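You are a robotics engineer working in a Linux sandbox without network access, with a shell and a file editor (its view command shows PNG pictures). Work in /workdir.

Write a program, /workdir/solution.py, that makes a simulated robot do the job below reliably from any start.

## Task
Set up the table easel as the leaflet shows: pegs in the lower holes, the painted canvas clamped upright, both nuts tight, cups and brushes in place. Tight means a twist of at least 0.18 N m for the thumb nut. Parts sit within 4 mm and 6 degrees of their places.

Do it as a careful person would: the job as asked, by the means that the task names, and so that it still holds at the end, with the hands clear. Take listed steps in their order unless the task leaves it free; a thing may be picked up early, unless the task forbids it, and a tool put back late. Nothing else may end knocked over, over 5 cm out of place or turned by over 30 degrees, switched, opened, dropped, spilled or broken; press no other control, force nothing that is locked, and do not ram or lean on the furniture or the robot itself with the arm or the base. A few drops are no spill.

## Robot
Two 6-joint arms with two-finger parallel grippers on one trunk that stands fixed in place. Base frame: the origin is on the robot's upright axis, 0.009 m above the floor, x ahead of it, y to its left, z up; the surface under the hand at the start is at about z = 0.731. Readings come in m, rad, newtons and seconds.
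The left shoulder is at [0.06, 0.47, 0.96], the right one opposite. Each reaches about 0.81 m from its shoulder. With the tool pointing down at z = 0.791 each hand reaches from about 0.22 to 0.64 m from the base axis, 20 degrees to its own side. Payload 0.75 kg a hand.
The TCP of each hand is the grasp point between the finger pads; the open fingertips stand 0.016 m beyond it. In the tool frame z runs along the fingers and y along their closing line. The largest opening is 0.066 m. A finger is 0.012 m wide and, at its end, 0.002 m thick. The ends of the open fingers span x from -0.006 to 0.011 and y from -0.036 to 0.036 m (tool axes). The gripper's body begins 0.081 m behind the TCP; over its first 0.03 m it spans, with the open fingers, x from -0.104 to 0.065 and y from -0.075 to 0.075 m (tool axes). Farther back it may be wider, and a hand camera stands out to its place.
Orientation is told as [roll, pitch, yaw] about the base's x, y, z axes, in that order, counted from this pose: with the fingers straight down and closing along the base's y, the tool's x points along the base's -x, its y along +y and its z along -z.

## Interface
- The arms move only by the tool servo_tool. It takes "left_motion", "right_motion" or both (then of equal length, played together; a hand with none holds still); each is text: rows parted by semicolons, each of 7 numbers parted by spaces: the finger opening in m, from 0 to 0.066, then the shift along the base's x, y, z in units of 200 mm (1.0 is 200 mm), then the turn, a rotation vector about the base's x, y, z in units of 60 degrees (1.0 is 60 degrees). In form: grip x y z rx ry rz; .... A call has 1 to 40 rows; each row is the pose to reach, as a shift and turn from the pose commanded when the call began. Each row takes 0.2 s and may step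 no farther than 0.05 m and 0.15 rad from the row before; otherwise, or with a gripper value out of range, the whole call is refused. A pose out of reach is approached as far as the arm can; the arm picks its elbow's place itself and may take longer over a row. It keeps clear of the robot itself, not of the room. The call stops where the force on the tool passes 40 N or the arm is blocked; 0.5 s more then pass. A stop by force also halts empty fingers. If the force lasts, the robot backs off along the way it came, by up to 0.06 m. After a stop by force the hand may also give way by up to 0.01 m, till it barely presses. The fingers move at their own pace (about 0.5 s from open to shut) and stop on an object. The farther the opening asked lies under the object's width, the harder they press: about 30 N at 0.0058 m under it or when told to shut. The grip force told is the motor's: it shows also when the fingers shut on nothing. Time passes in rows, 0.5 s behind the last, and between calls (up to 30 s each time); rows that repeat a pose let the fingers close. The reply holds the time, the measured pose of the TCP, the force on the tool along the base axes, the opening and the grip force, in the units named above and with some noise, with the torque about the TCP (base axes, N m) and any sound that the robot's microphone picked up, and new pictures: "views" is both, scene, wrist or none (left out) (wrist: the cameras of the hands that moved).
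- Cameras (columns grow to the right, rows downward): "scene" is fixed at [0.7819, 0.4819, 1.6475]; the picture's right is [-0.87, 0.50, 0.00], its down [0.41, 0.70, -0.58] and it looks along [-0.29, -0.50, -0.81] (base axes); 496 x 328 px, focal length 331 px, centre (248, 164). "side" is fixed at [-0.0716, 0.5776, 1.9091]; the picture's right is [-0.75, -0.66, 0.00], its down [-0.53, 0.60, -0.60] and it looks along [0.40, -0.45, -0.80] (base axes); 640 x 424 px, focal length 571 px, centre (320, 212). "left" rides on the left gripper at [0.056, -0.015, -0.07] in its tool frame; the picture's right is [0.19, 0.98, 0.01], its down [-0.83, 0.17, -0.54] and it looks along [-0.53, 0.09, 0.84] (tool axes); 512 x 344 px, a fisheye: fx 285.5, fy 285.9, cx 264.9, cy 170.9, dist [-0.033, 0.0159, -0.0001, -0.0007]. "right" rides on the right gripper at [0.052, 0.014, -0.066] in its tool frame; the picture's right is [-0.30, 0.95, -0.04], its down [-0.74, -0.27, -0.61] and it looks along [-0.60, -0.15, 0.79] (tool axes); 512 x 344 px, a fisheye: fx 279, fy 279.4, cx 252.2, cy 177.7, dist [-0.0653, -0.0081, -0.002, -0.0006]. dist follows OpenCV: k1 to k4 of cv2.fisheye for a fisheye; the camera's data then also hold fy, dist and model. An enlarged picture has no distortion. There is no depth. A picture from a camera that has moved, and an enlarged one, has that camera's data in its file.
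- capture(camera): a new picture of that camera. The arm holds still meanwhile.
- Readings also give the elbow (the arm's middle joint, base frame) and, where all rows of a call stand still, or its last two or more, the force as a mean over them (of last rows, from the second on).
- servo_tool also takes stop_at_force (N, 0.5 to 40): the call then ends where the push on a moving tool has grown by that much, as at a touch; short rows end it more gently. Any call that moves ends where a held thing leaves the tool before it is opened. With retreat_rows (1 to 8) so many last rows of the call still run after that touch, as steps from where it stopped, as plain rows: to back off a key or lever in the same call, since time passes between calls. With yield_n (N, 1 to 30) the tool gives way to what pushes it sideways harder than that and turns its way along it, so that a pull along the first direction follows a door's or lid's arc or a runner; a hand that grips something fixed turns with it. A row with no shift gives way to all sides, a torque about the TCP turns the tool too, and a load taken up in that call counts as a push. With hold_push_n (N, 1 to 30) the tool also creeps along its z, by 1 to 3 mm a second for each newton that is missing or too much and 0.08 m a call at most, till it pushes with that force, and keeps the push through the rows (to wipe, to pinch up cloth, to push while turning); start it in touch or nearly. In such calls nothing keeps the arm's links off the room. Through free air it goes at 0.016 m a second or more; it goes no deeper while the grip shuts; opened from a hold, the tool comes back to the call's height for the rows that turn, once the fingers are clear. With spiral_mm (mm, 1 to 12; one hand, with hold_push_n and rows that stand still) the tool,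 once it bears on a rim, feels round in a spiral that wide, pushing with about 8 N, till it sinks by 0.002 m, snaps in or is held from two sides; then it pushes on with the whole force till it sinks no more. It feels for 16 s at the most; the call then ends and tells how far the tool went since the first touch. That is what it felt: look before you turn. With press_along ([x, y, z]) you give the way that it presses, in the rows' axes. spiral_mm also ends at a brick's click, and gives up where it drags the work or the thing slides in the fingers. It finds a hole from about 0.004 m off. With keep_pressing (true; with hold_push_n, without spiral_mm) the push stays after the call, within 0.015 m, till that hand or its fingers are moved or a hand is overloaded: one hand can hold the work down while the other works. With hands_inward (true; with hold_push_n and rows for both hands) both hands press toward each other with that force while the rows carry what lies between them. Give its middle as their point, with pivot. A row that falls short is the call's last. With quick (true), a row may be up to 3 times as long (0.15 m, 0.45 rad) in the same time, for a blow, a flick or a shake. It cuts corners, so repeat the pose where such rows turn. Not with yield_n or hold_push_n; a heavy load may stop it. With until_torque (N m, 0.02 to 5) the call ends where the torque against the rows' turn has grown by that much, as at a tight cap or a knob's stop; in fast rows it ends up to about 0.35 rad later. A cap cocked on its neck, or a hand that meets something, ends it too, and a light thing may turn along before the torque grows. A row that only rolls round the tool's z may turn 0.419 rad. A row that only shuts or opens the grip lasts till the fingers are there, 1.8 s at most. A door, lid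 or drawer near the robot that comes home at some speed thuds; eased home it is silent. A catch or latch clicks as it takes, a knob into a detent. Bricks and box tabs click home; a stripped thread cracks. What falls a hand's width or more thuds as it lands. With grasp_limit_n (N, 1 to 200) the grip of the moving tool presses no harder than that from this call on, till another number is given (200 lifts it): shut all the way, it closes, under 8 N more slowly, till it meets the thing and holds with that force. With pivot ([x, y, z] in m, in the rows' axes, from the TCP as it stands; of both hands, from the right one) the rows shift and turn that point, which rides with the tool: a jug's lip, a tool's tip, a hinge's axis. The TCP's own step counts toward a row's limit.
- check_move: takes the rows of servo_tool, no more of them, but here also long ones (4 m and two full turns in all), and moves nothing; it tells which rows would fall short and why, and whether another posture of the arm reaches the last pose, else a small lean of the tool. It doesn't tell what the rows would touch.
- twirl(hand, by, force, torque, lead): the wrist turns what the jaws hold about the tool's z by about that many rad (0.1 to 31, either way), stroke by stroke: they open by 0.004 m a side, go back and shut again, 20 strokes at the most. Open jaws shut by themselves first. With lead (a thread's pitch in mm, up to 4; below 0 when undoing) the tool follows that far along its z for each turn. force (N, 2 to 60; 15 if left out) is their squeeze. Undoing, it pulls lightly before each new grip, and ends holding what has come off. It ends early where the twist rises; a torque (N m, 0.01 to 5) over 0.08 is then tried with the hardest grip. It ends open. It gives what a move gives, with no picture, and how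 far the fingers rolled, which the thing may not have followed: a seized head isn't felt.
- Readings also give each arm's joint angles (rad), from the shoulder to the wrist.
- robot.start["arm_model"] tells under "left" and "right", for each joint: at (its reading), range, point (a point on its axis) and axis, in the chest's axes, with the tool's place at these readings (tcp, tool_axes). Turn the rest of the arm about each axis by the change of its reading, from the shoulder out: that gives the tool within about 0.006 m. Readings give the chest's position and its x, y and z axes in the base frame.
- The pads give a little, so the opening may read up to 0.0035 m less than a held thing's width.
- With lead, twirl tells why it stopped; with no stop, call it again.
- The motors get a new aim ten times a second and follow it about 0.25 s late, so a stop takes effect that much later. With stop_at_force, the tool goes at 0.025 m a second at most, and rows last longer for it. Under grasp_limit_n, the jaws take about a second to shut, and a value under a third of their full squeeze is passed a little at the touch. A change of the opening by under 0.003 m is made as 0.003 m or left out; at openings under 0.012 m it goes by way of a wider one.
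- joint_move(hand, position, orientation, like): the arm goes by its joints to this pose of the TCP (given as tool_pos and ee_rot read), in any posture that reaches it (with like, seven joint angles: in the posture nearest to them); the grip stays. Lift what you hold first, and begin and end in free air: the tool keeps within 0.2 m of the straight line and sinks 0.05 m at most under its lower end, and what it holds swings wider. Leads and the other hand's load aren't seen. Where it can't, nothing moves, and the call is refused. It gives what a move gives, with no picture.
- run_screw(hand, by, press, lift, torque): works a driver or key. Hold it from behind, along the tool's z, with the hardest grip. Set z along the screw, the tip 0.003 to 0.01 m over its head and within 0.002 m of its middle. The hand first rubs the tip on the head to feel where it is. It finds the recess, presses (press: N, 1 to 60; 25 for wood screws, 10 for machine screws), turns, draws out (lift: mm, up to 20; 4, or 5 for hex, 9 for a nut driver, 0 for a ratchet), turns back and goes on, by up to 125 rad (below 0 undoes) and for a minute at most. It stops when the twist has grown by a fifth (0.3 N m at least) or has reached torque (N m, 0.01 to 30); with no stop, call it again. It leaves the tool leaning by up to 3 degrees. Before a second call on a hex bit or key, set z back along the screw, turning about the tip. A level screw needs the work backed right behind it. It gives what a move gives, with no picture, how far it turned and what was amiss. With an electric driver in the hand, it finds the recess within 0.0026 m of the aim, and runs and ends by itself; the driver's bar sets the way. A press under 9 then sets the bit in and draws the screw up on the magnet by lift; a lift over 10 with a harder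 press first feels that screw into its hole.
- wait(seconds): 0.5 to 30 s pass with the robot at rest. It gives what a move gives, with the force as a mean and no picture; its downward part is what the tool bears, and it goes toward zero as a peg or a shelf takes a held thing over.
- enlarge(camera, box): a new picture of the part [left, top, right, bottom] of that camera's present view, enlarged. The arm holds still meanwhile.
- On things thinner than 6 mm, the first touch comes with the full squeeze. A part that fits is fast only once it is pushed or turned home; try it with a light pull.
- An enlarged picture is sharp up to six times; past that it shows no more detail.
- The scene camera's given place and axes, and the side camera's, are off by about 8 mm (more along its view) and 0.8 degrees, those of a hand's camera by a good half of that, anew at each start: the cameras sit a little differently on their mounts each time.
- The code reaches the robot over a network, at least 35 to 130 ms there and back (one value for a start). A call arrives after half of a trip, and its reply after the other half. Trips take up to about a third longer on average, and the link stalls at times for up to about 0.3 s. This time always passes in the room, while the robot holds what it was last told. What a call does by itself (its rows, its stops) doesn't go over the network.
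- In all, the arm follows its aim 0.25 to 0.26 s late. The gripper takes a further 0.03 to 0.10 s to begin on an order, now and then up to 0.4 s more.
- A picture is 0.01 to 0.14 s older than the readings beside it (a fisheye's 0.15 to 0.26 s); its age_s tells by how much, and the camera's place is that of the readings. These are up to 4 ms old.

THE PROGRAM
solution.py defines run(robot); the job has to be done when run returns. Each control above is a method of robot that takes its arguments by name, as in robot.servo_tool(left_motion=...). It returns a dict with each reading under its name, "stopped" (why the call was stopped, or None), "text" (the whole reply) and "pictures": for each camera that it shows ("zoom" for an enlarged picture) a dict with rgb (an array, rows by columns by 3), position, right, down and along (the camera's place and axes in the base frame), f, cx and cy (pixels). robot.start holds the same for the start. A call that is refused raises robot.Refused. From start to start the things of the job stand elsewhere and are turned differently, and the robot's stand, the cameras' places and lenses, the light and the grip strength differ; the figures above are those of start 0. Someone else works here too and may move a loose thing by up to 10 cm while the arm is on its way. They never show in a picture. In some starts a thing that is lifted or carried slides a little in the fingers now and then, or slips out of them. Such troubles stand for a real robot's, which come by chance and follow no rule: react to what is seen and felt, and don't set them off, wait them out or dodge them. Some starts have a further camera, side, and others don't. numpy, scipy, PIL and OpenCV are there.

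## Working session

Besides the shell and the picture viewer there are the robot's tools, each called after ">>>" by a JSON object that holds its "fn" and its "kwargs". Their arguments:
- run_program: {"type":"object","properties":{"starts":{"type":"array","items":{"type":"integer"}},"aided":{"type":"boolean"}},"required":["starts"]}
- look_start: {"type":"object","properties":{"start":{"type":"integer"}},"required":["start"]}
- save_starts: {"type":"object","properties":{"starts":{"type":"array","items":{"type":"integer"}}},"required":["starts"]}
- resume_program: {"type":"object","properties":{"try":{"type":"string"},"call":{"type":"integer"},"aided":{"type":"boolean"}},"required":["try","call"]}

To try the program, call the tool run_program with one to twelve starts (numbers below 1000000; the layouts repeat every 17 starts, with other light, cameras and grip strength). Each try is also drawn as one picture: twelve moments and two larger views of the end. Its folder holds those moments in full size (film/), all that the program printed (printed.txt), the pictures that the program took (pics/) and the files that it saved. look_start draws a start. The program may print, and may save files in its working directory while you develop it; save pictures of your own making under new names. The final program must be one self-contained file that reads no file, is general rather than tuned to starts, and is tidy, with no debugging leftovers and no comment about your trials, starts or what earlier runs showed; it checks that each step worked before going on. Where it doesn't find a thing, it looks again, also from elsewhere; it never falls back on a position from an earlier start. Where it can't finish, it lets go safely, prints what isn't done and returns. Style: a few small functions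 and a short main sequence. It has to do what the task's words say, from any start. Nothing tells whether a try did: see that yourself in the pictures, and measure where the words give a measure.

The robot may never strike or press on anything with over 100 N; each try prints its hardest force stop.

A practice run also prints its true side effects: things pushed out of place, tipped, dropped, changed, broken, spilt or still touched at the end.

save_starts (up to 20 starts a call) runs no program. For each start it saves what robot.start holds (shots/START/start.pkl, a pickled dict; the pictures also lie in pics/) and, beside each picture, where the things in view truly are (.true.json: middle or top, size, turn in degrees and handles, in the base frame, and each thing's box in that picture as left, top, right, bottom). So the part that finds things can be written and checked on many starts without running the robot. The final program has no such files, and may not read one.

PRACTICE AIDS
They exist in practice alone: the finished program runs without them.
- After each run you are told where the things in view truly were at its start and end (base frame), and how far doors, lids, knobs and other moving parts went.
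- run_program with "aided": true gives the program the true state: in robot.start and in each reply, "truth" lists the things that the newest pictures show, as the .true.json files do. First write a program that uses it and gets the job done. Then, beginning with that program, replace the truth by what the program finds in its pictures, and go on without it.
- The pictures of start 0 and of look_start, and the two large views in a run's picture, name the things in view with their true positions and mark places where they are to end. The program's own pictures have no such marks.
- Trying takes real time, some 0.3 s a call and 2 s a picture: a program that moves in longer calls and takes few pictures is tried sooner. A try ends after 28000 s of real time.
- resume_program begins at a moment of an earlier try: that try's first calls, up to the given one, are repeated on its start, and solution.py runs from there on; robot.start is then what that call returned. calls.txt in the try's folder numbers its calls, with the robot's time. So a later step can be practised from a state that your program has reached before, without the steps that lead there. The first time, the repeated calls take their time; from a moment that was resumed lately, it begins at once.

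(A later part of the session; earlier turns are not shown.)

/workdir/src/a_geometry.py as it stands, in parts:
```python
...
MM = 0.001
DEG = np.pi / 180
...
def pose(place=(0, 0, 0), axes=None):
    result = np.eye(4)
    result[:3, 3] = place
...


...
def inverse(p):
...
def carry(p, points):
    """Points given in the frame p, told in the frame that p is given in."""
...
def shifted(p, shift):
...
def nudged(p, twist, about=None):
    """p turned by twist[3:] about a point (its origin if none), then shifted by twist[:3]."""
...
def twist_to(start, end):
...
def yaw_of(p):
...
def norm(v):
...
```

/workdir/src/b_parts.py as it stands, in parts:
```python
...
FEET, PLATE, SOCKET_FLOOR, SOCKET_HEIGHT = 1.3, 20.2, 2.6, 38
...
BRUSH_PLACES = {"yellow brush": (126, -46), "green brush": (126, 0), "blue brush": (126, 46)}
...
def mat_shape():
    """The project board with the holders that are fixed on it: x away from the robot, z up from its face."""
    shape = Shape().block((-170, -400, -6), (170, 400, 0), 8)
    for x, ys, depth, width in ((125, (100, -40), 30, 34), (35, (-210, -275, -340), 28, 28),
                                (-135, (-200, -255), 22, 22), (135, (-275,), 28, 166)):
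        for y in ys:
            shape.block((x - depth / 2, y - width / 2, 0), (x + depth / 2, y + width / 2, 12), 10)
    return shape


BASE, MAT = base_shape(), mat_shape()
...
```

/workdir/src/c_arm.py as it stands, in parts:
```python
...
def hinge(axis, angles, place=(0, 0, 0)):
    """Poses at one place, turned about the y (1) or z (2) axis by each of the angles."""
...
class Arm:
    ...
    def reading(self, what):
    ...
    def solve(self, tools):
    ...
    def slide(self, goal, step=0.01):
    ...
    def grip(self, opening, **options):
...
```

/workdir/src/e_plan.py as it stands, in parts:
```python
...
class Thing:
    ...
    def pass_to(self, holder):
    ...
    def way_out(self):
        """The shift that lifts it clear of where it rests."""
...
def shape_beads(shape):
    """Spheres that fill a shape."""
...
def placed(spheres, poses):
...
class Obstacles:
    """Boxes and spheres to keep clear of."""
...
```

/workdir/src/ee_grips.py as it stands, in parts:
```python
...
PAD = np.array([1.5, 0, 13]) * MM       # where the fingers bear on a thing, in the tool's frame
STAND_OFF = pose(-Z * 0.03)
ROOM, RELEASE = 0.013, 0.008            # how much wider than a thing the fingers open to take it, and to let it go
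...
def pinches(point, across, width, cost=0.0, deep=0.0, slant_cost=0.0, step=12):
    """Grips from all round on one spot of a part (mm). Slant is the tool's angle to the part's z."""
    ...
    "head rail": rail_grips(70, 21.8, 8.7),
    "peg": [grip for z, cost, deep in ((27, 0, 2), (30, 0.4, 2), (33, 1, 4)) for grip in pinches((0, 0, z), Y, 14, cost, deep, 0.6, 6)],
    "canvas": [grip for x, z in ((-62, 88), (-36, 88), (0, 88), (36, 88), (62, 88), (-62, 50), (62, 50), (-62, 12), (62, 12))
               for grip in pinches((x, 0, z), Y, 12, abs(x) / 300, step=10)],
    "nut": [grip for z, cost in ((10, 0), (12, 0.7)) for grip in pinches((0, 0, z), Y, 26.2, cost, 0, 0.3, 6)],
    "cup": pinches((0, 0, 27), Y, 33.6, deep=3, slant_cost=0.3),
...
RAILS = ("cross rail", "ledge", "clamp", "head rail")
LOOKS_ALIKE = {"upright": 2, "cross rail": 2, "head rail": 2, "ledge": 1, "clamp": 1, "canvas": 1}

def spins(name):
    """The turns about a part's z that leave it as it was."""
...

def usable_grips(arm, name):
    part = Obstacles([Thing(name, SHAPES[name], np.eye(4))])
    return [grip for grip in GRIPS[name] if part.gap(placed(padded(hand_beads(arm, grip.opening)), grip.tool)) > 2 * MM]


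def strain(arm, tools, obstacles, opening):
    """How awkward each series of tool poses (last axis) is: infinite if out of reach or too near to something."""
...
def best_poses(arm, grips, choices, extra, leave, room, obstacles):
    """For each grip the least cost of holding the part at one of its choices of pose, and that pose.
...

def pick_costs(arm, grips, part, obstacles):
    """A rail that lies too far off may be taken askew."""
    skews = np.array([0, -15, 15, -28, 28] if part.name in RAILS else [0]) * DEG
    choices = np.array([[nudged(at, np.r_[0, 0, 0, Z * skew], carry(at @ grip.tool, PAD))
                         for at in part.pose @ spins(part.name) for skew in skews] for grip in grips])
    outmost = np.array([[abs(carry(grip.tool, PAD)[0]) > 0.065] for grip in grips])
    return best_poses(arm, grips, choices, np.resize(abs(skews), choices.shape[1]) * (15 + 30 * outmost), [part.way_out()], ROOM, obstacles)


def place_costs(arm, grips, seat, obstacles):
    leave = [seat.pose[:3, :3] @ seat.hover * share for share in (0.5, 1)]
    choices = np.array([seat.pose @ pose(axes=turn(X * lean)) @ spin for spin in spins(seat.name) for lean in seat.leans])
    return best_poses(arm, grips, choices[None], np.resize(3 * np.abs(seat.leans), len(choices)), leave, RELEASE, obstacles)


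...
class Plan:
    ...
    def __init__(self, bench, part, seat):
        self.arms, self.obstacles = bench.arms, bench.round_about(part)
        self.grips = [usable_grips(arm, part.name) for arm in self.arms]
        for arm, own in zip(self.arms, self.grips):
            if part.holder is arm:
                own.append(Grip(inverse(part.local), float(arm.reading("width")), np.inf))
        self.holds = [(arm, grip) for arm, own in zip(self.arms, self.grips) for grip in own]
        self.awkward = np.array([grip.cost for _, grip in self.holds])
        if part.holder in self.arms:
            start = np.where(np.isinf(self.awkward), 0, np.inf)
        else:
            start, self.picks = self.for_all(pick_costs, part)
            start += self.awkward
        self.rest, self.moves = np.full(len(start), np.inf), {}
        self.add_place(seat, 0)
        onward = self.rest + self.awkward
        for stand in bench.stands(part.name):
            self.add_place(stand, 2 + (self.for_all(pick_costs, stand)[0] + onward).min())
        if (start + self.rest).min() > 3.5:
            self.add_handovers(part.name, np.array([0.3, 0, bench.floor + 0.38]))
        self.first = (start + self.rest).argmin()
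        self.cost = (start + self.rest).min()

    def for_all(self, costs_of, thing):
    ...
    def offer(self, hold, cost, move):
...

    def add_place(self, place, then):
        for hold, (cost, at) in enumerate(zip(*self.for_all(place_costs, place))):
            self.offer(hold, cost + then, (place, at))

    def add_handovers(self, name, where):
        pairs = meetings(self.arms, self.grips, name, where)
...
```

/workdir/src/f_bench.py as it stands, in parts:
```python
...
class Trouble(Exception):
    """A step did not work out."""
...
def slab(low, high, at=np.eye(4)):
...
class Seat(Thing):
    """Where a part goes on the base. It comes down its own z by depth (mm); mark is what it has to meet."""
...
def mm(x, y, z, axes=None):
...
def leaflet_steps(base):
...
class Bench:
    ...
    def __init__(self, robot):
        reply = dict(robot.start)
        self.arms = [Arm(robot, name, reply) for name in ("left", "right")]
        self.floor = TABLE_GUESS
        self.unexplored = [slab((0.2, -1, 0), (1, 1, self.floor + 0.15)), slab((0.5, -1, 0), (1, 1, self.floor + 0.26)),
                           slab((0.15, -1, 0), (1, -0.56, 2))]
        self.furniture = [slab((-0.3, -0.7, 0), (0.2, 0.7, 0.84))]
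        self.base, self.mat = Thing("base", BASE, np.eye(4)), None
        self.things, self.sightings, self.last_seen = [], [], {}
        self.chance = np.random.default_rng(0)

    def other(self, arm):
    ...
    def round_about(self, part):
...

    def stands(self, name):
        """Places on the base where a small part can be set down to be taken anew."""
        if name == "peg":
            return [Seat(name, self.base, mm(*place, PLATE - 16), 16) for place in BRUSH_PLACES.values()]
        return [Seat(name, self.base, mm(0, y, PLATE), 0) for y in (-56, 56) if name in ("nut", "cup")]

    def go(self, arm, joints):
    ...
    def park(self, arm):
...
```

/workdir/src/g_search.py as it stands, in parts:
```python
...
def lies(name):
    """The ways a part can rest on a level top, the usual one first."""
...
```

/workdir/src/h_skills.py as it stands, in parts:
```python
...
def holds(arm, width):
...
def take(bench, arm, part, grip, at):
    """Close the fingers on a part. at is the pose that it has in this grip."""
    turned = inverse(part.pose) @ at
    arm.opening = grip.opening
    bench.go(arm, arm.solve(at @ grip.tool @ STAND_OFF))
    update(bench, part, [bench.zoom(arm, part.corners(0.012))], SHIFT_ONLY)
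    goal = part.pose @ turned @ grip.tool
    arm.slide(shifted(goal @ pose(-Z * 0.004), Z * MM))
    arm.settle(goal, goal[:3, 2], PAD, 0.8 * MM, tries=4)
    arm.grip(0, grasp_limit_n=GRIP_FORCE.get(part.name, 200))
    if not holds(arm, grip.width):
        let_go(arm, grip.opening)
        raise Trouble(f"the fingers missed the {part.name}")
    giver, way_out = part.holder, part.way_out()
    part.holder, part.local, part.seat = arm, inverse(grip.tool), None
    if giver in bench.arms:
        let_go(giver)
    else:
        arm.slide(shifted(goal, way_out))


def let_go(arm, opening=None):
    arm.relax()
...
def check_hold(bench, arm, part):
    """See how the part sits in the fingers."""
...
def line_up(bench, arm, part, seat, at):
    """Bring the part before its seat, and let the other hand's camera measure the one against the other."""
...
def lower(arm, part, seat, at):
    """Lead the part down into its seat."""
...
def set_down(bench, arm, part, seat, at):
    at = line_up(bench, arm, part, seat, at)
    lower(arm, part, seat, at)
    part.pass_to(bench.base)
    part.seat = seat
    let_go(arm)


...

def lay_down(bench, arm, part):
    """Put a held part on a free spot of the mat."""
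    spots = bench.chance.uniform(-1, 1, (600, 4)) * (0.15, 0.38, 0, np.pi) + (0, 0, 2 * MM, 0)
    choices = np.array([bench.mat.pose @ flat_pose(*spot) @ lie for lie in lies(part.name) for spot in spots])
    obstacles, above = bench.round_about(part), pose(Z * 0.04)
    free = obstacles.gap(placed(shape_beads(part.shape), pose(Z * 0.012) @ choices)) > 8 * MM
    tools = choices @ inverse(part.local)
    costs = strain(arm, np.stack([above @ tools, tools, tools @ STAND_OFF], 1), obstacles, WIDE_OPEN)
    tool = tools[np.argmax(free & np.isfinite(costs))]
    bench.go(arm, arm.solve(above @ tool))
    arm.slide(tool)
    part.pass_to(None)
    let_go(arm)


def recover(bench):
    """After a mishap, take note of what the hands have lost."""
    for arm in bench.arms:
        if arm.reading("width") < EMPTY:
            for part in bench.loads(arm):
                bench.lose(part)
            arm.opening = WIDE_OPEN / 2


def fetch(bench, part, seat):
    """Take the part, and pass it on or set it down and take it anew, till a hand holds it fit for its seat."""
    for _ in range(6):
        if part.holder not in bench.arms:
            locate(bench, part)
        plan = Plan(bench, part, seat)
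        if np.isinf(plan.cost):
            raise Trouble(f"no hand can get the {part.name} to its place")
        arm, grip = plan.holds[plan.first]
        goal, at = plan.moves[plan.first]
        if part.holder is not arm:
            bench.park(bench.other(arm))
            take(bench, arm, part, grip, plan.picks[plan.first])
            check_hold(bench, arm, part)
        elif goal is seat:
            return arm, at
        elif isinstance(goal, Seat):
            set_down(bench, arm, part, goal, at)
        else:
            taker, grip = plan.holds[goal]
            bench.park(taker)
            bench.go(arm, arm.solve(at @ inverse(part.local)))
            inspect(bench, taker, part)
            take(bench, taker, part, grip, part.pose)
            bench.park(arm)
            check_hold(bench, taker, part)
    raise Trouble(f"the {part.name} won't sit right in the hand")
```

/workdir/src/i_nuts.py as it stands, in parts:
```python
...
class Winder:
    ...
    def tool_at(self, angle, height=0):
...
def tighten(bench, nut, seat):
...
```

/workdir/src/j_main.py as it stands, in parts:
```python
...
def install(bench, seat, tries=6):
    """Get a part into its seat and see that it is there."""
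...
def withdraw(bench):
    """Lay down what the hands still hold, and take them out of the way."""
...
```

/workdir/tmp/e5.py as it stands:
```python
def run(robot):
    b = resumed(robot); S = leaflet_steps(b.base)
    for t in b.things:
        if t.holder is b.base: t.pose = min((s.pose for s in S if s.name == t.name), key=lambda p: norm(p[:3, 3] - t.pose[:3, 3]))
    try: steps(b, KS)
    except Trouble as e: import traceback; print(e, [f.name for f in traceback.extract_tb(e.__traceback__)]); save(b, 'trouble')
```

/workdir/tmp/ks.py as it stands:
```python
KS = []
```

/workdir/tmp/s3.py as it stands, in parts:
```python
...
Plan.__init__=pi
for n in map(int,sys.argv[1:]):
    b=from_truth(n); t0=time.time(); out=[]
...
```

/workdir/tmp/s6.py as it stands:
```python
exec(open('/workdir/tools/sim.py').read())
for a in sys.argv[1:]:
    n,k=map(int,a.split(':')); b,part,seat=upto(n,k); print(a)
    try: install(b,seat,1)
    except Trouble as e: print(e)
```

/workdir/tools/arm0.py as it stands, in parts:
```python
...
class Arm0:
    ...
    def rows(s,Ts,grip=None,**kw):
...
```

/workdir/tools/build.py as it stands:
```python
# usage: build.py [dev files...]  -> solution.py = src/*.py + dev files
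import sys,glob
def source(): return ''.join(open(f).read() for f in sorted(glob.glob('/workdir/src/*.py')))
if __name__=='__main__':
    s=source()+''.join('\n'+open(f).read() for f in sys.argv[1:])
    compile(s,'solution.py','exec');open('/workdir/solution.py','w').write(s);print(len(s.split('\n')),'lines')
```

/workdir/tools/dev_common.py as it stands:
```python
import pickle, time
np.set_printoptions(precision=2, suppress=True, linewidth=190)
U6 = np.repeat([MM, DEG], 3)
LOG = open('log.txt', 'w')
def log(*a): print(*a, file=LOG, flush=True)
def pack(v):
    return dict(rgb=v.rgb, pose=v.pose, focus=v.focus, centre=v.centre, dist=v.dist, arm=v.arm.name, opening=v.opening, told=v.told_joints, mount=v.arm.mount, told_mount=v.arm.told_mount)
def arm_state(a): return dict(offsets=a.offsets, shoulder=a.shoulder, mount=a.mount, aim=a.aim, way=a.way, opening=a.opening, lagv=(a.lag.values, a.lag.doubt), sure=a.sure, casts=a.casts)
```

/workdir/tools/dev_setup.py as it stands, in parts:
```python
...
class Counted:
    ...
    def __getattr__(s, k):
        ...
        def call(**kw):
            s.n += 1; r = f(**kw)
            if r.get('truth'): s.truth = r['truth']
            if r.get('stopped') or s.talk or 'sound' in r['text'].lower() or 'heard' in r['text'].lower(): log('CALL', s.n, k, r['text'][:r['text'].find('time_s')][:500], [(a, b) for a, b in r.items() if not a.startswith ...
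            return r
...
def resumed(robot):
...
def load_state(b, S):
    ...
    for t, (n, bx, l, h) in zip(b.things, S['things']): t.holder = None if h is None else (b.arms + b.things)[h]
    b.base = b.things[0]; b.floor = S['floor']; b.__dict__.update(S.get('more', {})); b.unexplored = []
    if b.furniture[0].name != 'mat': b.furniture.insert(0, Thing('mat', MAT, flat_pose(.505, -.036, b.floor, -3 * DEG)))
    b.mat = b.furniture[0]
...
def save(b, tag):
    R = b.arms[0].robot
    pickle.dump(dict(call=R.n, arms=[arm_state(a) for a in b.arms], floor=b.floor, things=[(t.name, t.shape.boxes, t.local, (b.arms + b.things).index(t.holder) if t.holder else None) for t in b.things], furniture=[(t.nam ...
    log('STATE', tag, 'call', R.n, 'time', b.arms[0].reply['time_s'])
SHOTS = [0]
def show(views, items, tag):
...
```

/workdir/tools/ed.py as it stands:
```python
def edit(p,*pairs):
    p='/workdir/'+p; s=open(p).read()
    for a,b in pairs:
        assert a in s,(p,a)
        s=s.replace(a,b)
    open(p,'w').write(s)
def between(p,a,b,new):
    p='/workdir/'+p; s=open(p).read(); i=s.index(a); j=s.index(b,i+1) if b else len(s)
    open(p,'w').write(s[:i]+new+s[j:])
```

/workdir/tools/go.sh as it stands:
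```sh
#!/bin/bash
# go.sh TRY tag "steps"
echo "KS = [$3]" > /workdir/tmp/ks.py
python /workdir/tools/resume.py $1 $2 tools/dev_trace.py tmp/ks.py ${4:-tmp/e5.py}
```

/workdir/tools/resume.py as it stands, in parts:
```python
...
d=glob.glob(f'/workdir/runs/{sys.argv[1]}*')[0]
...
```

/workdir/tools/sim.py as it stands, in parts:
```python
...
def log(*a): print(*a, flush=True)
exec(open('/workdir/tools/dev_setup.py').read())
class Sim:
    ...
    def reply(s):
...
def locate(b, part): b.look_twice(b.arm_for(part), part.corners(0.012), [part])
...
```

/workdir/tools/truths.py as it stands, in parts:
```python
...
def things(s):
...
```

View /workdir/tmp/m.png

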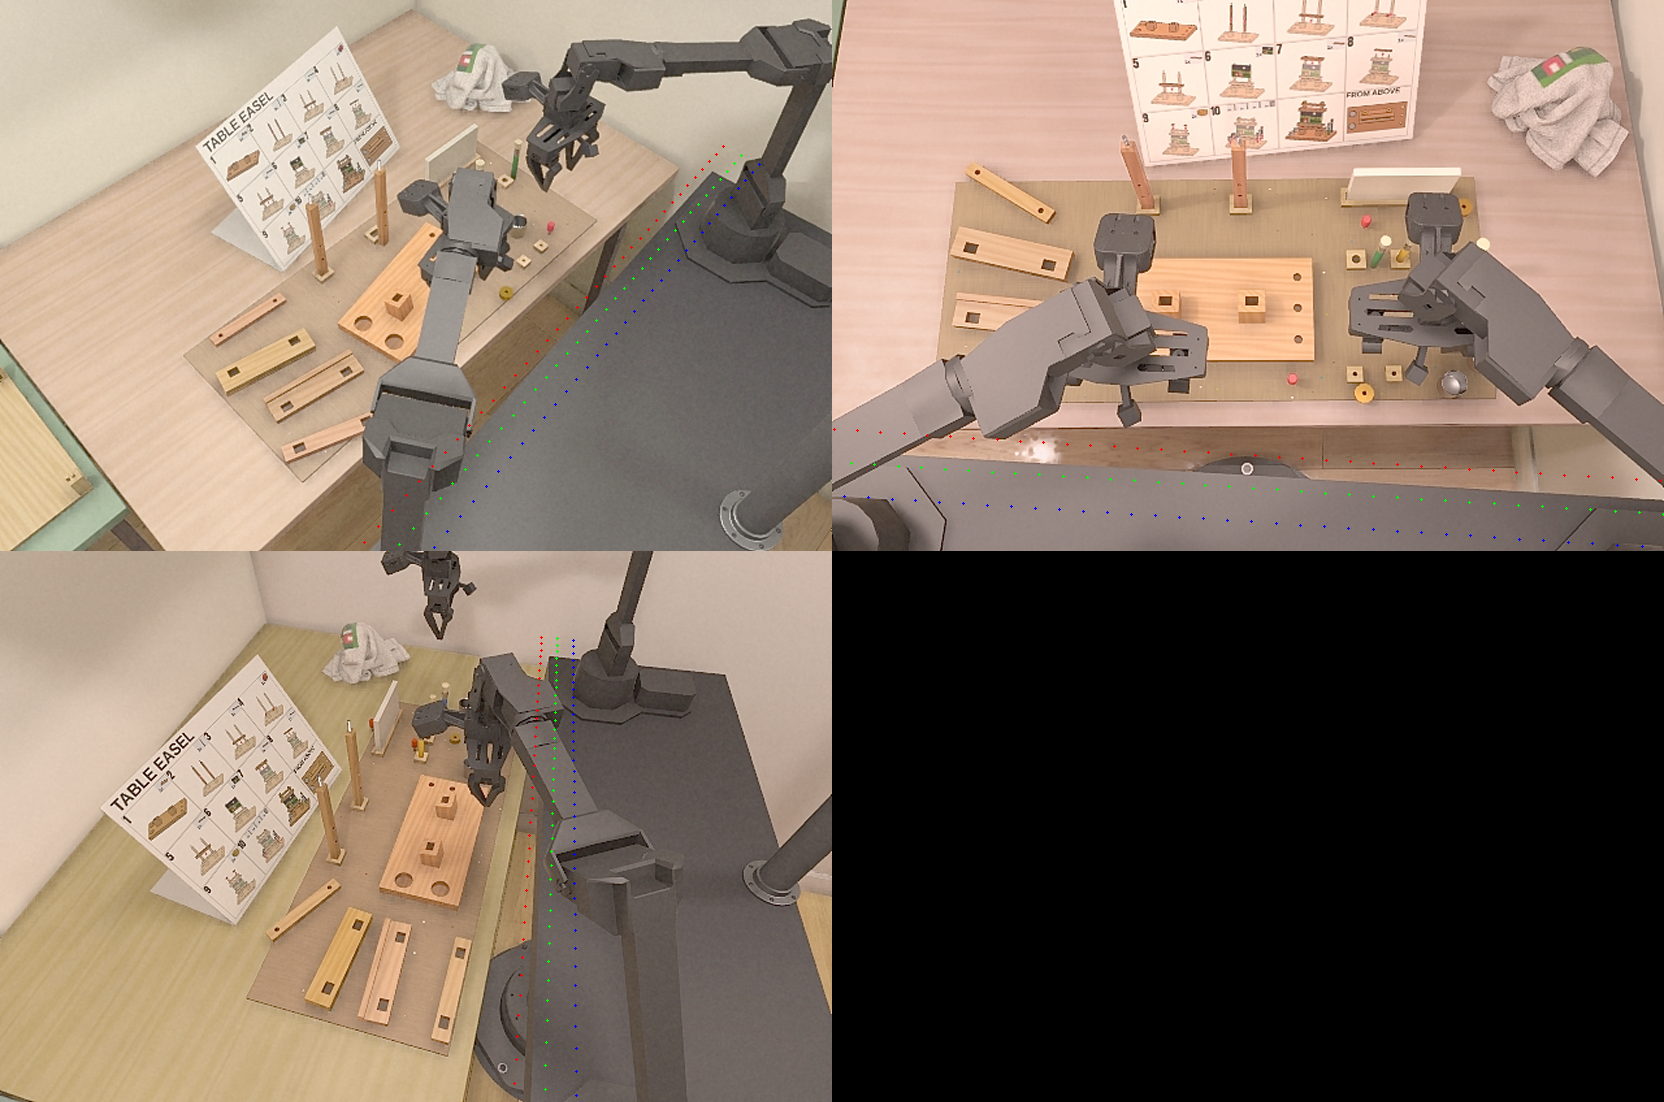

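```bash
cd /workdir && python - <<'E'
import sys; sys.path.insert(0,'tools')
from ed import *
between('src/ee_grips.py','def pick_costs','def place_costs','''def pick_costs(arm, grips, part, obstacles):
    """A bar or plate that lies too far off may be taken askew: it comes round as the fingers close."""
    skews = [(0, 0)] + [(lean, 0) for lean in (-3, 3, -6, 6) if part.name in LOOKS_ALIKE]
    skews = np.array(skews + [(0, yaw) for yaw in (-10, 10, -19, 19, -28, 28) if part.name in RAILS]) * DEG
    choices = np.array([[nudged(at, np.r_[0, 0, 0, (at @ grip.tool)[:3, 0] * lean + Z * yaw], carry(at @ grip.tool, PAD))
                         for at in part.pose @ spins(part.name) for lean, yaw in skews] for grip in grips[:None if skews.any() else 1]])
    outmost = np.array([[abs(carry(grip.tool, PAD)[0]) > 0.065] for grip in grips])
    extra = np.resize(abs(skews) @ (2, 1), choices.shape[1]) * (15 + 30 * outmost)
    return best_poses(arm, grips, choices, extra, [part.way_out()], ROOM, obstacles)


''')
edit('src/ee_grips.py',('((27, 0, 2), (30, 0.4, 2), (33, 1, 4)) for grip in pinches((0, 0, z), Y, 14, cost, deep, 0.6, 6)','((27, 0), (30, 0.4), (33, 1.2)) for grip in pinches((0, 0, z), Y, 14, cost, 2, 0.6, 6)'),('for z, cost, deep in','for z, cost in'),
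('''        for stand in bench.stands(part.name):
            self.add_place(stand, 2 + (self.for_all(pick_costs, stand)[0] + onward).min())
        if (start + self.rest).min() > 3.5:
''','''        for stand in bench.stands(part):
            if (start + self.rest).min() > 2.5 + onward.min():
                self.add_place(stand, 2 + (self.for_all(pick_costs, stand)[0] + onward).min())
        if (start + self.rest).min() > 3.5 and part.name not in SMALL:
'''),
('''    def add_place(self, place, then):
        for hold, (cost, at) in enumerate(zip(*self.for_all(place_costs, place))):
            self.offer(hold, cost + then, (place, at))
''','''    def add_place(self, place, then):
        if np.isfinite(then):
            for hold, (cost, at) in enumerate(zip(*self.for_all(place_costs, place))):
                self.offer(hold, cost + then, (place, at))
'''),
('LOOKS_ALIKE = {','SMALL = ("peg", "nut", "cup")           # too small to be passed from hand to hand\nLOOKS_ALIKE = {'),
('def usable_grips(arm, name):','@functools.cache\ndef usable_grips(arm, name):'),
('self.grips = [usable_grips(arm, part.name) for arm in self.arms]','self.grips = [list(usable_grips(arm, part.name)) for arm in self.arms]'))
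between('src/f_bench.py','    def stands(','    def go(','''    def free_spots(self, part):
        """Places on the mat away from everything but the part, the roomiest first."""
        spots = carry(self.mat.pose, np.mgrid[-150:151:15, -375:376:15, 0:1].reshape(3, -1).T * MM)
        room = Obstacles([thing for thing in self.things if thing is not part]).gap(np.insert(spots + Z * 0.03, 3, 0, 1)[:, None])
        level = cdist(spots, [carry(self.mat.pose, middle[:3, 3]) for middle, _ in MAT.boxes[1:]]).min(1) > 0.045
        return spots[[k for k in np.argsort(-room) if level[k] and room[k] > 0.035]]

    def stands(self, part):
        """Places where a small part can be set down to be taken anew."""
        if part.name not in SMALL:
            return []
        holes = [Seat("peg", self.base, mm(*place, PLATE - 16), 16) for place in BRUSH_PLACES.values() if part.name == "peg"]
        plate = [Seat(part.name, self.base, mm(x, y, PLATE), 0) for x in (0, -78, 90) for y in (-56, 56)]
        spots = self.free_spots(part)
        mat = [Seat(part.name, None, pose(spot), 0) for y in (0, -0.15, 0.15) for spot in spots[abs(spots[:, 1] - y) < 0.08][:1]]
        return holes + plate + mat

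''')
edit('src/f_bench.py',('[slab((-0.3, -0.7, 0), (0.2, 0.7, 0.84))]','[slab((-0.3, -0.7, 0), (0.175, 0.7, 0.838)), slab((-0.3, -0.7, 0), (0.13, 0.7, 1))]'))
between('src/b_parts.py','    for x, ys, depth, width','        for y in ys','''    for x, ys, depth, width in ((125, (100, -40), 30, 34), (35, (-210, -275, -340), 28, 28),
                                (-135, (-200, -255), 22, 22), (135, (-275,), 28, 166)):
''')
edit('src/f_bench.py',('''        level = cdist(spots, [carry(self.mat.pose, middle[:3, 3]) for middle, _ in MAT.boxes[1:]]).min(1) > 0.045
''','''        level = cdist(spots, carry(self.mat.pose, MAT.rows[MAT.rows[:, 2] > 0.01, :3])).min(1) > 0.03
'''))
between('src/h_skills.py','def lay_down','def recover','''def lay_down(bench, arm, part):
    """Put a held part on a free spot of the mat, standing as usual if the hand can do that."""
    obstacles, above = bench.round_about(part), pose(Z * 0.04)
    turns = hinge(2, np.arange(24) * 15 * DEG)
    choices = np.vstack([pose(spot) @ turns @ lie for lie in lies(part.name) for spot in bench.free_spots(part)[::4]])
    choices = choices[obstacles.gap(placed(shape_beads(part.shape), pose(Z * 0.016) @ choices)) > 8 * MM]
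    tools = choices @ inverse(part.local)
    costs = strain(arm, np.stack([above @ tools, tools, tools @ STAND_OFF], 1), obstacles, arm.reading("width") + ROOM)
    if not (costs < 1.2).any():
        raise Trouble(f"there is no room to lay the {part.name} down")
    tool = tools[np.argmax(costs < 1.2)]
    bench.go(arm, arm.solve(above @ tool))
    arm.slide(shifted(tool, Z * 8 * MM))
    arm.slide(shifted(tool, -Z * MM), 0.003)
    part.pass_to(None)
    let_go(arm)


def make_room(bench, part):
    """Move aside the loose thing that stands most in the way of a hand that reaches for the part."""
    def gap(thing):
        return Obstacles([thing]).gap(np.r_[part.pose[:3, 3] + Z * 0.08, 0][None])

    loose = [thing for thing in bench.things if not thing.holder and thing not in (part, bench.base) and gap(thing) < 0.09]
    for thing in sorted(loose, key=gap):
        for arm in bench.arms:
            grips = usable_grips(arm, thing.name)
            costs, poses = pick_costs(arm, grips, thing, bench.round_about(thing))
            best = np.argmin(costs + [grip.cost for grip in grips])
            if np.isfinite(costs[best]):
                turned = inverse(thing.pose) @ poses[best]
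                locate(bench, thing)
                take(bench, arm, thing, grips[best], thing.pose @ turned)
                return lay_down(bench, arm, thing)
    raise Trouble(f"no hand can get the {part.name} to its place")


''')
edit('src/h_skills.py',('''        if np.isinf(plan.cost):
            raise Trouble(f"no hand can get the {part.name} to its place")
''','''        if np.isinf(plan.cost):
            lay_down(bench, part.holder, part) if part.holder in bench.arms else make_room(bench, part)
            continue
'''),('for _ in range(6):\n        if part.holder','for _ in range(9):\n        if part.holder'),
('''            bench.park(bench.other(arm))
            take(bench, arm, part, grip, plan.picks[plan.first])
            check_hold(bench, arm, part)
''','''            take(bench, arm, part, grip, plan.picks[plan.first])
'''),('''            bench.park(arm)
            check_hold(bench, taker, part)
''',''),
('''    arm.opening = grip.opening
    bench.go(''','''    arm.opening = grip.opening
    if part.holder not in bench.arms:
        bench.park(bench.other(arm))
    bench.go('''),
('''        let_go(giver)
    else:
        arm.slide(shifted(goal, way_out))
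''','''        let_go(giver)
        bench.park(giver)
    else:
        arm.slide(shifted(goal, way_out))
    check_hold(bench, arm, part)
'''),
('''    at = line_up(bench, arm, part, seat, at)
    lower(arm, part, seat, at)
    part.pass_to(bench.base)
''','''    if seat.depth:
        at = line_up(bench, arm, part, seat, at)
    else:
        bench.go(arm, arm.solve(shifted(at, seat.hover) @ inverse(part.local)))
        check_hold(bench, arm, part)
    lower(arm, part, seat, at)
    part.pass_to(seat.holder)
'''))
E
sed -i "s/for n in map(int,sys.argv\[1:\]):/Bench.look=lambda b,a,*x,**k: Blank(a)\nfor n in map(int,sys.argv[1:]):/" tmp/s3.py
export OMP_NUM_THREADS=1 OPENBLAS_NUM_THREADS=1; (timeout 560 python tmp/s3.py 0 1 2 3 4 5 6 7 > tmp/o1.txt 2>&1 &  timeout 560 python tmp/s3.py 8 9 10 11 12 13 14 15 16 > tmp/o2.txt 2>&1; wait); cat tmp/o1.txt tmp/o2.txt
```

```text
0 1.5 1.1 1.2 1.1 0.9 3.6+ 3.6++ 1.5 9.2 1.0(l105/42) 0.8(r105/42) 1.2 3.6++ 0.7 0.9 1.0 40 s 398
1 3.6 1.0 1.3 1.0 1.0 3.4+ 0.9 3.8+ 3.9+ 0.9(r105/42) 0.7(r150/6) 1.3 3.9++ 0.7 0.8 0.8 56 s 402
2 0.9 1.3 3.8 1.1 3.8++ 3.5+ 4.0+++ 0.6 0.7 1.3(l180/0) 1.0(l105/36) 3.3++ 3.3++ 0.8 0.8 0.8 60 s 442
3 1.0 1.1 1.2 1.0 0.9 3.5+ 1.0++ 3.4+ 1.5 3.6++(l90/36) 0.8(r120/18) 1.3 3.3++ 0.7 0.8 0.8 50 s 424
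4 1.0 1.6 1.2 1.0 1.0 1.0 4.7+ 0.6 1.0 4.2++(l180/0) 4.3++(l90/36) 3.3++ 3.4++ 0.7 0.8 0.9 53 s 442
5 1.1 0.9 1.2 2.4 4.0++ 3.4+ 0.5 1.5 8.8 0.8(r120/36) 0.7(r180/0) 1.3 3.5++ 0.7 0.7 0.7 57 s 399
6 1.5 1.2 1.2 1.8 inf+++ 1.1 0.8 3.5+ 1.9 0.8(r180/0) 0.8(l135/12) 0.6 0.6 5.1+ 4.7+ 1.0 52 s 418
7 0.9 1.2 1.2 1.1 4.6++ 3.4+ 0.8 0.9 0.8 1.0(l135/18) 0.8(r120/12) 1.0 3.4++ 0.7 1.1 0.8 49 s 393
8 1.0 1.5 1.5 1.0 1.6 3.7+ 0.6 1.4 1.3 0.7(r120/18) 0.7(r180/0) 0.6 1.1 0.8 0.9 0.8 30 s 362
9 0.9 1.6 1.2 1.3 1.0 3.5+ 4.4+++ 0.6 0.8 1.3(l180/0) 1.1(r105/36) 0.9 3.4++ 0.8 0.8 0.9 43 s 405
/workdir/src/h_skills.py:110: UserWarning: Gimbal lock detected. Setting third angle to zero since it is not possible to uniquely determine all angles.
  self.arm.settle(self.tool(aside, height), -self.axes[:, 2], self.part.local[:3, 3], 0.45 * self.seat.play)
/workdir/src/c_arm.py:148: UserWarning: Gimbal lock detected. Setting third angle to zero since it is not possible to uniquely determine all angles.
  self.reply.update(self.robot.joint_move(
/workdir/src/c_arm.py:137: UserWarning: Gimbal lock detected. Setting third angle to zero since it is not possible to uniquely determine all angles.
  self.reply.update(self.robot.servo_tool(**{f"{self.name}_motion": text}, **options))
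10 1.0 1.1 1.2 1.2 0.9 3.5+ 5.0+++ 0.7 1.0 [nut: no hand can get the nut to its place] [nut: no hand can get the nut to its place] 1.6 4.0++ 0.8 0.8 0.8 49 s 360
11 1.4 1.0 1.1 1.1 0.9 6.4+ 0.6 1.0 1.0 0.8(l90/30) 0.7(r180/0) 1.2 3.5++ 0.7 0.7 0.8 35 s 379
12 1.0 1.9 3.6+ 2.1 4.6++ 3.5+ 0.7 0.7 4.3 1.7(r180/0) 1.9(r180/0) 0.7 0.7 4.7+ 1.4 0.8 90 s 403
13 0.9 1.5 0.9 0.9 0.9 3.5+ 4.4+++ 0.7 0.9 5.4++(l120/12) 5.5++(r90/42) 3.3++ 3.3++ 0.8 0.8 0.8 58 s 455
14 0.9 1.5 1.4 2.0 3.6 3.5+ 0.5 0.8 0.9 0.5(r180/0) 0.5(r180/0) 0.6 0.5 1.5 1.0 0.8 44 s 361
15 1.1 1.3 3.7+ 1.0 0.9 3.4+ 6.5+++ 3.4+ 1.2 1.1(l90/24) 0.8(r90/30) 1.0 4.4++ 0.9 0.8 0.9 74 s 434
16 1.1 1.0 3.6+ inf+ 0.9 3.4+ 4.3+++ 3.5+ 7.0 0.9(l90/36) 0.7(r105/18) 1.0 3.5++ 0.7 0.7 0.8 83 s 443
```

```bash
cd /workdir && sed -i "s/^for a in sys.argv/Bench.look=lambda b,a,*x,**k: Blank(a)\nfor a in sys.argv/" tmp/s6.py; python tmp/s6.py 3:6 2:6 16:3 6:4 2>&1 | cut -c1-150
```

```text
3:6
  plan canvas 0.99 right pad [ 0.  0. 88.] z [-0.17  0.   -0.98] y [0. 1. 0.] seat 0.3 s
  plan canvas 0.68 right pad [ 0. -0. 88.] z [-0.17  0.   -0.98] y [-0.  1. -0.] seat 0.1 s
the canvas does not sit right
2:6
  plan canvas 4.05 right pad [-62.   0.  88.] z [ 0.77  0.   -0.64] y [0. 1. 0.] 91 6.6 s
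  plan canvas 3.36 right pad [-62.   0.  88.] z [ 0.77 -0.   -0.64] y [-0.  1.  0.] 91 6.4 s
  plan canvas 0.61 left pad [ 0.  0. 88.] z [ 0. -0. -1.] y [-0.  1.  0.] seat 0.1 s
the canvas does not sit right
16:3
  plan peg inf left pad [ 0.  0. 29.] z [0. 0. 1.] y [0. 1. 0.] None 5.7 s
  plan peg 1.08 right pad [ 0.81  0.   25.17] z [ 0.41  0.   -0.91] y [-0. -1. -0.] seat 0.6 s
  plan peg 0.5 right pad [ 0.81  0.   25.17] z [ 0.41 -0.   -0.91] y [-0. -1. -0.] seat 0.4 s
6:4
  plan peg inf left pad [ 0.  0. 29.] z [0. 0. 1.] y [0. 1. 0.] None 4.0 s
  plan peg 6.16 right pad [ 0.21  0.   25.01] z [ 0.1   0.   -0.99] y [-0. -1. -0.] stand 4.0 s
  plan peg 5.75 right pad [ 0.21  0.   25.01] z [ 0.1  -0.   -0.99] y [ 0. -1. -0.] stand 3.7 s
  plan peg 3.42 right pad [ 1.83  0.   32.19] z [ 0.91  0.   -0.41] y [0. 1. 0.] seat 0.5 s
  plan peg 1.1 right pad [ 1.83 -0.   32.19] z [ 0.91 -0.   -0.41] y [-0.  1.  0.] seat 0.2 s
```

```bash
cd /workdir && cat > tools/dev_trace.py <<'E'
import sys, traceback, resource
MAIN = Bench
BENCH = []
def now(): return f"[{BENCH[0].arms[0].robot.n} t{BENCH[0].arms[0].reply['time_s']:.0f} cpu{time.process_time():.0f}]"
def callers(): return [f.name for f in traceback.extract_stack() if f.name not in ('wrap', 'callers', '<genexpr>', '<lambda>')]
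def wrap(owner, name):
    def deco(g):
        f = getattr(owner, name) if owner else globals()[name]
        def wrap(*a, **k): return g(f, *a, **k)
        setattr(owner, name, wrap) if owner else globals().__setitem__(name, wrap)
    return deco
@wrap(Trouble, '__init__')
def _(f, e, *a): f(e, *a); log('  TROUBLE', now(), a, [c for c in callers() if c != '_'][-6:])
@wrap(Bench, '__init__')
def _(f, b, r): BENCH[:] = [b]; f(b, r)
@wrap(Bench, 'refit')
def _(g, b, th, views, *a, **k):
    f = g(b, th, views, *a, **k); C = [c for c in callers() if c not in ('_', 'update', 'judge')]
    if 'likeliest' in C: return f
    if f.support < .68 or C[-1] in ('misplacement', 'line_up'): show(views, [(th.shape, f.pose)], C[-1] + '_' + th.name)
    if f.support < .55: pickle.dump(dict(views=[dict(pack(v), free=v.free, cast=v.cast) for v in views], name=th.name, pose=th.pose, a=a, k=k, things=[(t.name, t.pose) for t in b.things if t is not th], mat=b.mat.pose), open(f'fit{SHOTS[0]:03d}.pkl', 'wb'))
    log('   ', SHOTS[0], C[-1], th.name, 'moved', (twist_to(th.pose, f.pose) / U6).round(1), 'sup', round(f.support, 2), f.count); return f
@wrap(Bench, 'register')
def _(f, b, views, seat, part):
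    p = [v.pose[:3, 3].copy() for v in views]; f(b, views, seat, part); log('    register', *[((v.pose[:3, 3] - q) / MM).round(1) for v, q in zip(views, p)])
@wrap(None, 'likeliest')
def _(f, b, g, name, *a):
    s, t = f(b, g, name, *a); log('  likeliest', name, a, round(s, 2), (t.pose[:3, 3] / MM).round(), round(yaw_of(t.pose) / DEG), 'tilt', round(np.arccos(min(t.pose[2, 2], 1)) / DEG)); return s, t
@wrap(Plan, '__init__')
def _(f, p, b, part, seat):
    f(p, b, part, seat); a, g = p.holds[p.first]; m = p.moves.get(p.first, [None])[0]
    log('  plan', now(), part.name, round(p.cost, 2), a.name, 'pad', (carry(g.tool, PAD) / MM).round(), 'z', g.tool[:3, 2], 'y', g.tool[:3, 1].round(), 'seat' if m is seat else ('stand', m.local[:3, 3].round(3).tolist()) if isinstance(m, Seat) else m)
@wrap(Descent, 'sink')
def _(f, d, aside, force=0):
    p = d.place / MM; r = f(d, aside, force); log('    sink', (np.array(aside) / MM).round(1), force, p.round(1), '->', (d.place / MM).round(1), (twist_to(d.at, d.part.pose)[3:] @ d.axes / DEG).round(1), 'F', (d.arm.reading('wrist_force') @ d.axes).round(), 'w', round(d.arm.reading('width') / MM, 1), d.arm.reading('grasp_force'), now()); return r
@wrap(None, 'misplacement')
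def _(f, b, arm, part, seat):
    r = f(b, arm, part, seat); log('  MISPLACED', part.name, (r / MM).round(1), 'tilt', round(np.arccos(min(1, part.pose[:3, 2] @ seat.pose[:3, 2])) / DEG, 1)); return r
@wrap(Winder, 'stroke')
def _(f, w, *a):
    r = f(w, *a); w.count = getattr(w, 'count', 0) + 1
    if r or a[2] != SEATED or w.count % 8 == 1: log('    stroke', w.count, w.arm.name, a, r, round(w.angle), (carry(inverse(w.tool_at(w.angle)) @ w.arm.pose, PAD) - PAD) @ w.tool[:3, :3].T / MM, now())
    return r
@wrap(None, 'install')
def _(f, b, seat, *a):
    k = sum(t.fitted for t in b.things); save(b, f's{k}'); log('STEP', k, seat.name, now()); return f(b, seat, *a)
@wrap(None, 'tighten')
def _(f, b, *a): save(b, f'n{sum(t.fitted for t in b.things) - 1}'); return f(b, *a)
@wrap(None, 'withdraw')
def _(f, b):
    save(b, 'end'); f(b); print('fitted', sum(t.fitted for t in b.things), now(), 'MB', resource.getrusage(0).ru_maxrss // 1000)
@wrap(None, 'take_stock')
def _(f, b, *a):
    E = np.array([twist_to(b.base.pose, v.pose @ s) / U6 for v, s, k in b.sightings]); log('SURVEY', len(E), np.sqrt((E ** 2).mean(0)), now()); f(b, *a)
@wrap(None, 'run')
def _(f, robot):
    try:
        if 'STATE' not in globals(): return f(Counted(robot))
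        b = resumed(robot); S = leaflet_steps(b.base)
        for t in b.things:
            if t.holder is b.base: t.seat = min((s for s in S if s.name == t.name), key=lambda s: norm(s.pose[:3, 3] - t.pose[:3, 3]))
        try:
            for k in KS:
                part = next((t for t in b.things if t.fitted and t.seat is S[k]), None) or install(b, S[k])
                if part.name == 'nut': tighten(b, part, S[k])
        except Trouble as e: print(e)
        withdraw(b)
    except Exception: log(traceback.format_exc()); raise
E
python - <<'E'
import sys; sys.path.insert(0,'tools')
from ed import *
edit('tools/dev_setup.py',("    b.base = b.things[0]; b.floor","    for t, f in zip(b.things, S.get('fitted', [t.holder is b.things[0] for t in b.things])): t.fitted = f\n    b.base = b.things[0]; b.floor"),
("floor=b.floor, things=","floor=b.floor, fitted=[t.fitted for t in b.things], things="),
("""log('CALL', s.n, k, r['text'][:r['text'].find('time_s')][:500], [(a, b) for a, b in r.items() if not a.startswith(('left_', 'right_', 'chest', 'pic', 'text', 'truth'))])""",
"""'torque grew' in str(r.get('stopped')) or log('CALL', s.n, k, [l[:300] for l in r['text'].split('\\n') if not l.startswith(('left', 'right', 'chest', 'pic', 'time'))])"""),
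("if r.get('stopped') or s.talk or 'sound' in r['text'].lower() or 'heard' in r['text'].lower():","if k not in ('capture', 'enlarge') and (r.get('stopped') or s.talk or any(l and not l.startswith(('left', 'right', 'chest', 'time', 'stops so far')) for l in r['text'].split('\\n'))):"))
edit('tools/go.sh',('${4:-tmp/e5.py}','$4'))
E
cat > tools/full.sh <<'E'
#!/bin/bash
cd /workdir; python tools/build.py tools/dev_common.py tools/dev_setup.py tools/dev_trace.py $@
E
chmod +x tools/full.sh; tools/full.sh
```

```text
2104 lines
```

>>> {"fn": "run_program", "kwargs": {"starts": [3,8,14]}}

```text
start 3: the program ran to its end; ended at 980 s after 559 calls; force stops 0; side effects: none; picture: runs/041_start3/film.png
truly, at the start (base frame, m): easel base middle [0.416, -0.03, 0.783], turned -93.0 degrees; easel upright middle [0.598, 0.081, 0.869], turned 85.0 degrees; rest peg middle [0.305, -0.033, 0.768], turned 102.0 degrees; easel upright middle [0.587, -0.059, 0.869], turned 85.0 degrees; rest peg middle [0.286, -0.228, 0.768], turned 96.0 degrees; cross rail middle [0.341, 0.265, 0.758], turned 66.0 degrees; picture ledge middle [0.445, 0.237, 0.762], turned 100.0 degrees; top clamp middle [0.533, 0.221, 0.761], turned 83.0 degrees; head rail middle [0.617, 0.339, 0.757], turned 154.0 degrees; painted canvas middle [0.578, -0.294, 0.801], turned 85.0 degrees; dipper cup middle [0.351, -0.268, 0.77], turned -24.0 degrees; dipper cup middle [0.42, -0.451, 0.764], turned -45.0 degrees; blue stencil brush middle [0.478, -0.286, 0.812], turned -66.0 degrees; green stencil brush middle [0.483, -0.221, 0.807], turned -146.0 degrees; yellow stencil brush middle [0.451, -0.36, 0.802], turned 47.0 degrees; thumb nut middle [0.414, -0.275, 0.759], turned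 -113.0 degrees
truly, at the end (base frame, m): easel base middle [0.416, -0.03, 0.783], turned -93.0 degrees; easel upright middle [0.435, 0.029, 0.892], turned 87.0 degrees; rest peg middle [0.305, -0.033, 0.768], turned 102.0 degrees; easel upright middle [0.43, -0.091, 0.892], turned 87.0 degrees; rest peg middle [0.286, -0.228, 0.768], turned 96.0 degrees; cross rail middle [0.419, -0.031, 0.818], turned -93.0 degrees; picture ledge middle [0.445, 0.237, 0.762], turned 100.0 degrees; top clamp middle [0.533, 0.221, 0.761], turned 83.0 degrees; head rail middle [0.618, 0.339, 0.757], turned 154.0 degrees; painted canvas middle [0.578, -0.294, 0.801], turned 85.0 degrees; dipper cup middle [0.351, -0.268, 0.77], turned -24.0 degrees; dipper cup middle [0.42, -0.451, 0.764], turned -45.0 degrees; blue stencil brush middle [0.478, -0.286, 0.812], turned -66.0 degrees; green stencil brush middle [0.483, -0.221, 0.807], turned -146.0 degrees; yellow stencil brush middle [0.451, -0.36, 0.802], turned 47.0 degrees; thumb nut middle [0.414, -0.275, 0.759], turned -113.0 degrees
Stopped: the peg is not to be found. Not done: peg, peg, ledge, canvas, clamp, head rail, nut, nut, cup, cup, yellow brush, green brush, blue brush.
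fitted 3 [559 t979 cpu118] MB 401

start 8: the program ran to its end; ended at 1571 s after 928 calls; force stops 0; side effects: none; picture: runs/041_start8/film.png
truly, at the start (base frame, m): easel base middle [0.424, -0.158, 0.781], turned -72.0 degrees; easel upright middle [0.576, -0.032, 0.867], turned 87.0 degrees; rest peg middle [0.284, -0.07, 0.767], turned -51.0 degrees; easel upright middle [0.569, -0.172, 0.867], turned -96.0 degrees; rest peg middle [0.499, -0.415, 0.767], turned -54.0 degrees; cross rail middle [0.302, 0.176, 0.757], turned 86.0 degrees; picture ledge middle [0.425, 0.164, 0.76], turned 81.0 degrees; top clamp middle [0.517, 0.159, 0.76], turned -82.0 degrees; head rail middle [0.595, 0.209, 0.756], turned 132.0 degrees; painted canvas middle [0.568, -0.407, 0.8], turned 87.0 degrees; dipper cup middle [0.285, -0.118, 0.769], turned 32.0 degrees; dipper cup middle [0.367, -0.482, 0.769], turned -72.0 degrees; blue stencil brush middle [0.468, -0.402, 0.81], turned 85.0 degrees; green stencil brush middle [0.449, -0.33, 0.805], turned -77.0 degrees; yellow stencil brush middle [0.465, -0.467, 0.8], turned -9.0 degrees; thumb nut middle [0.285, -0.283, 0.757], turned -3.0 degrees
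truly, at the end (base frame, m): easel base middle [0.425, -0.158, 0.781], turned -72.0 degrees; easel upright middle [0.46, -0.21, 0.89], turned 108.0 degrees; rest peg middle [0.403, -0.101, 0.833], turned 120.0 degrees; easel upright middle [0.422, -0.095, 0.89], turned -72.0 degrees; rest peg middle [0.436, -0.217, 0.833], turned -57.0 degrees; cross rail middle [0.428, -0.157, 0.816], turned 108.0 degrees; picture ledge middle [0.424, -0.158, 0.85], turned -72.0 degrees; top clamp middle [0.446, -0.15, 0.955], turned -72.0 degrees; head rail middle [0.459, -0.145, 0.989], turned 108.0 degrees; painted canvas middle [0.431, -0.158, 0.903], turned -72.0 degrees; dipper cup middle [0.286, -0.118, 0.769], turned 32.0 degrees; dipper cup middle [0.367, -0.482, 0.769], turned -72.0 degrees; blue stencil brush middle [0.468, -0.402, 0.81], turned 85.0 degrees; green stencil brush middle [0.449, -0.33, 0.805], turned -77.0 degrees; yellow stencil brush middle [0.465, -0.467, 0.8], turned -9.0 degrees; thumb nut middle [0.442, -0.088, 1.006], turned -144.0 degrees
Stopped: the nut is not tight. Not done: nut, nut, cup, cup, yellow brush, green brush, blue brush.
fitted 10 [928 t1571 cpu131] MB 392

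start 14: the program ran to its end; ended at 1632 s after 974 calls; force stops 0; side effects: none; picture: runs/041_start14/film.png
truly, at the start (base frame, m): easel base middle [0.423, -0.11, 0.786], turned 97.0 degrees; easel upright middle [0.552, 0.02, 0.873], turned 90.0 degrees; rest peg middle [0.271, -0.335, 0.772], turned -55.0 degrees; easel upright middle [0.552, -0.12, 0.873], turned 90.0 degrees; rest peg middle [0.283, -0.422, 0.772], turned 64.0 degrees; cross rail middle [0.327, 0.224, 0.762], turned 86.0 degrees; picture ledge middle [0.402, 0.194, 0.766], turned 91.0 degrees; top clamp middle [0.475, 0.216, 0.765], turned 98.0 degrees; head rail middle [0.581, 0.284, 0.761], turned -148.0 degrees; painted canvas middle [0.562, -0.355, 0.805], turned 90.0 degrees; dipper cup middle [0.296, -0.238, 0.774], turned 70.0 degrees; dipper cup middle [0.35, -0.536, 0.768], turned 12.0 degrees; blue stencil brush middle [0.442, -0.434, 0.816], turned -14.0 degrees; green stencil brush middle [0.484, -0.35, 0.811], turned 41.0 degrees; yellow stencil brush middle [0.462, -0.29, 0.806], turned 90.0 degrees; thumb nut middle [0.284, -0.154, 0.763], turned 24.0 degrees
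truly, at the end (base frame, m): easel base middle [0.42, -0.113, 0.786], turned 96.0 degrees; easel upright middle [0.398, -0.055, 0.896], turned 95.0 degrees; rest peg middle [0.428, -0.173, 0.838], turned -119.0 degrees; easel upright middle [0.409, -0.175, 0.896], turned 95.0 degrees; rest peg middle [0.417, -0.053, 0.838], turned -117.0 degrees; cross rail middle [0.418, -0.114, 0.821], turned 95.0 degrees; picture ledge middle [0.421, -0.113, 0.855], turned 95.0 degrees; top clamp middle [0.397, -0.116, 0.96], turned 96.0 degrees; head rail middle [0.384, -0.117, 0.994], turned 96.0 degrees; painted canvas middle [0.414, -0.114, 0.909], turned 95.0 degrees; dipper cup middle [0.296, -0.238, 0.774], turned 70.0 degrees; dipper cup middle [0.35, -0.536, 0.768], turned 12.0 degrees; blue stencil brush middle [0.442, -0.434, 0.816], turned -14.0 degrees; green stencil brush middle [0.484, -0.35, 0.811], turned 41.0 degrees; yellow stencil brush middle [0.462, -0.29, 0.806], turned 90.0 degrees; thumb nut middle [0.388, -0.177, 1.012], turned -157.0 degrees
Stopped: the nut is not tight. Not done: nut, nut, cup, cup, yellow brush, green brush, blue brush.
fitted 10 [974 t1632 cpu147] MB 405
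```

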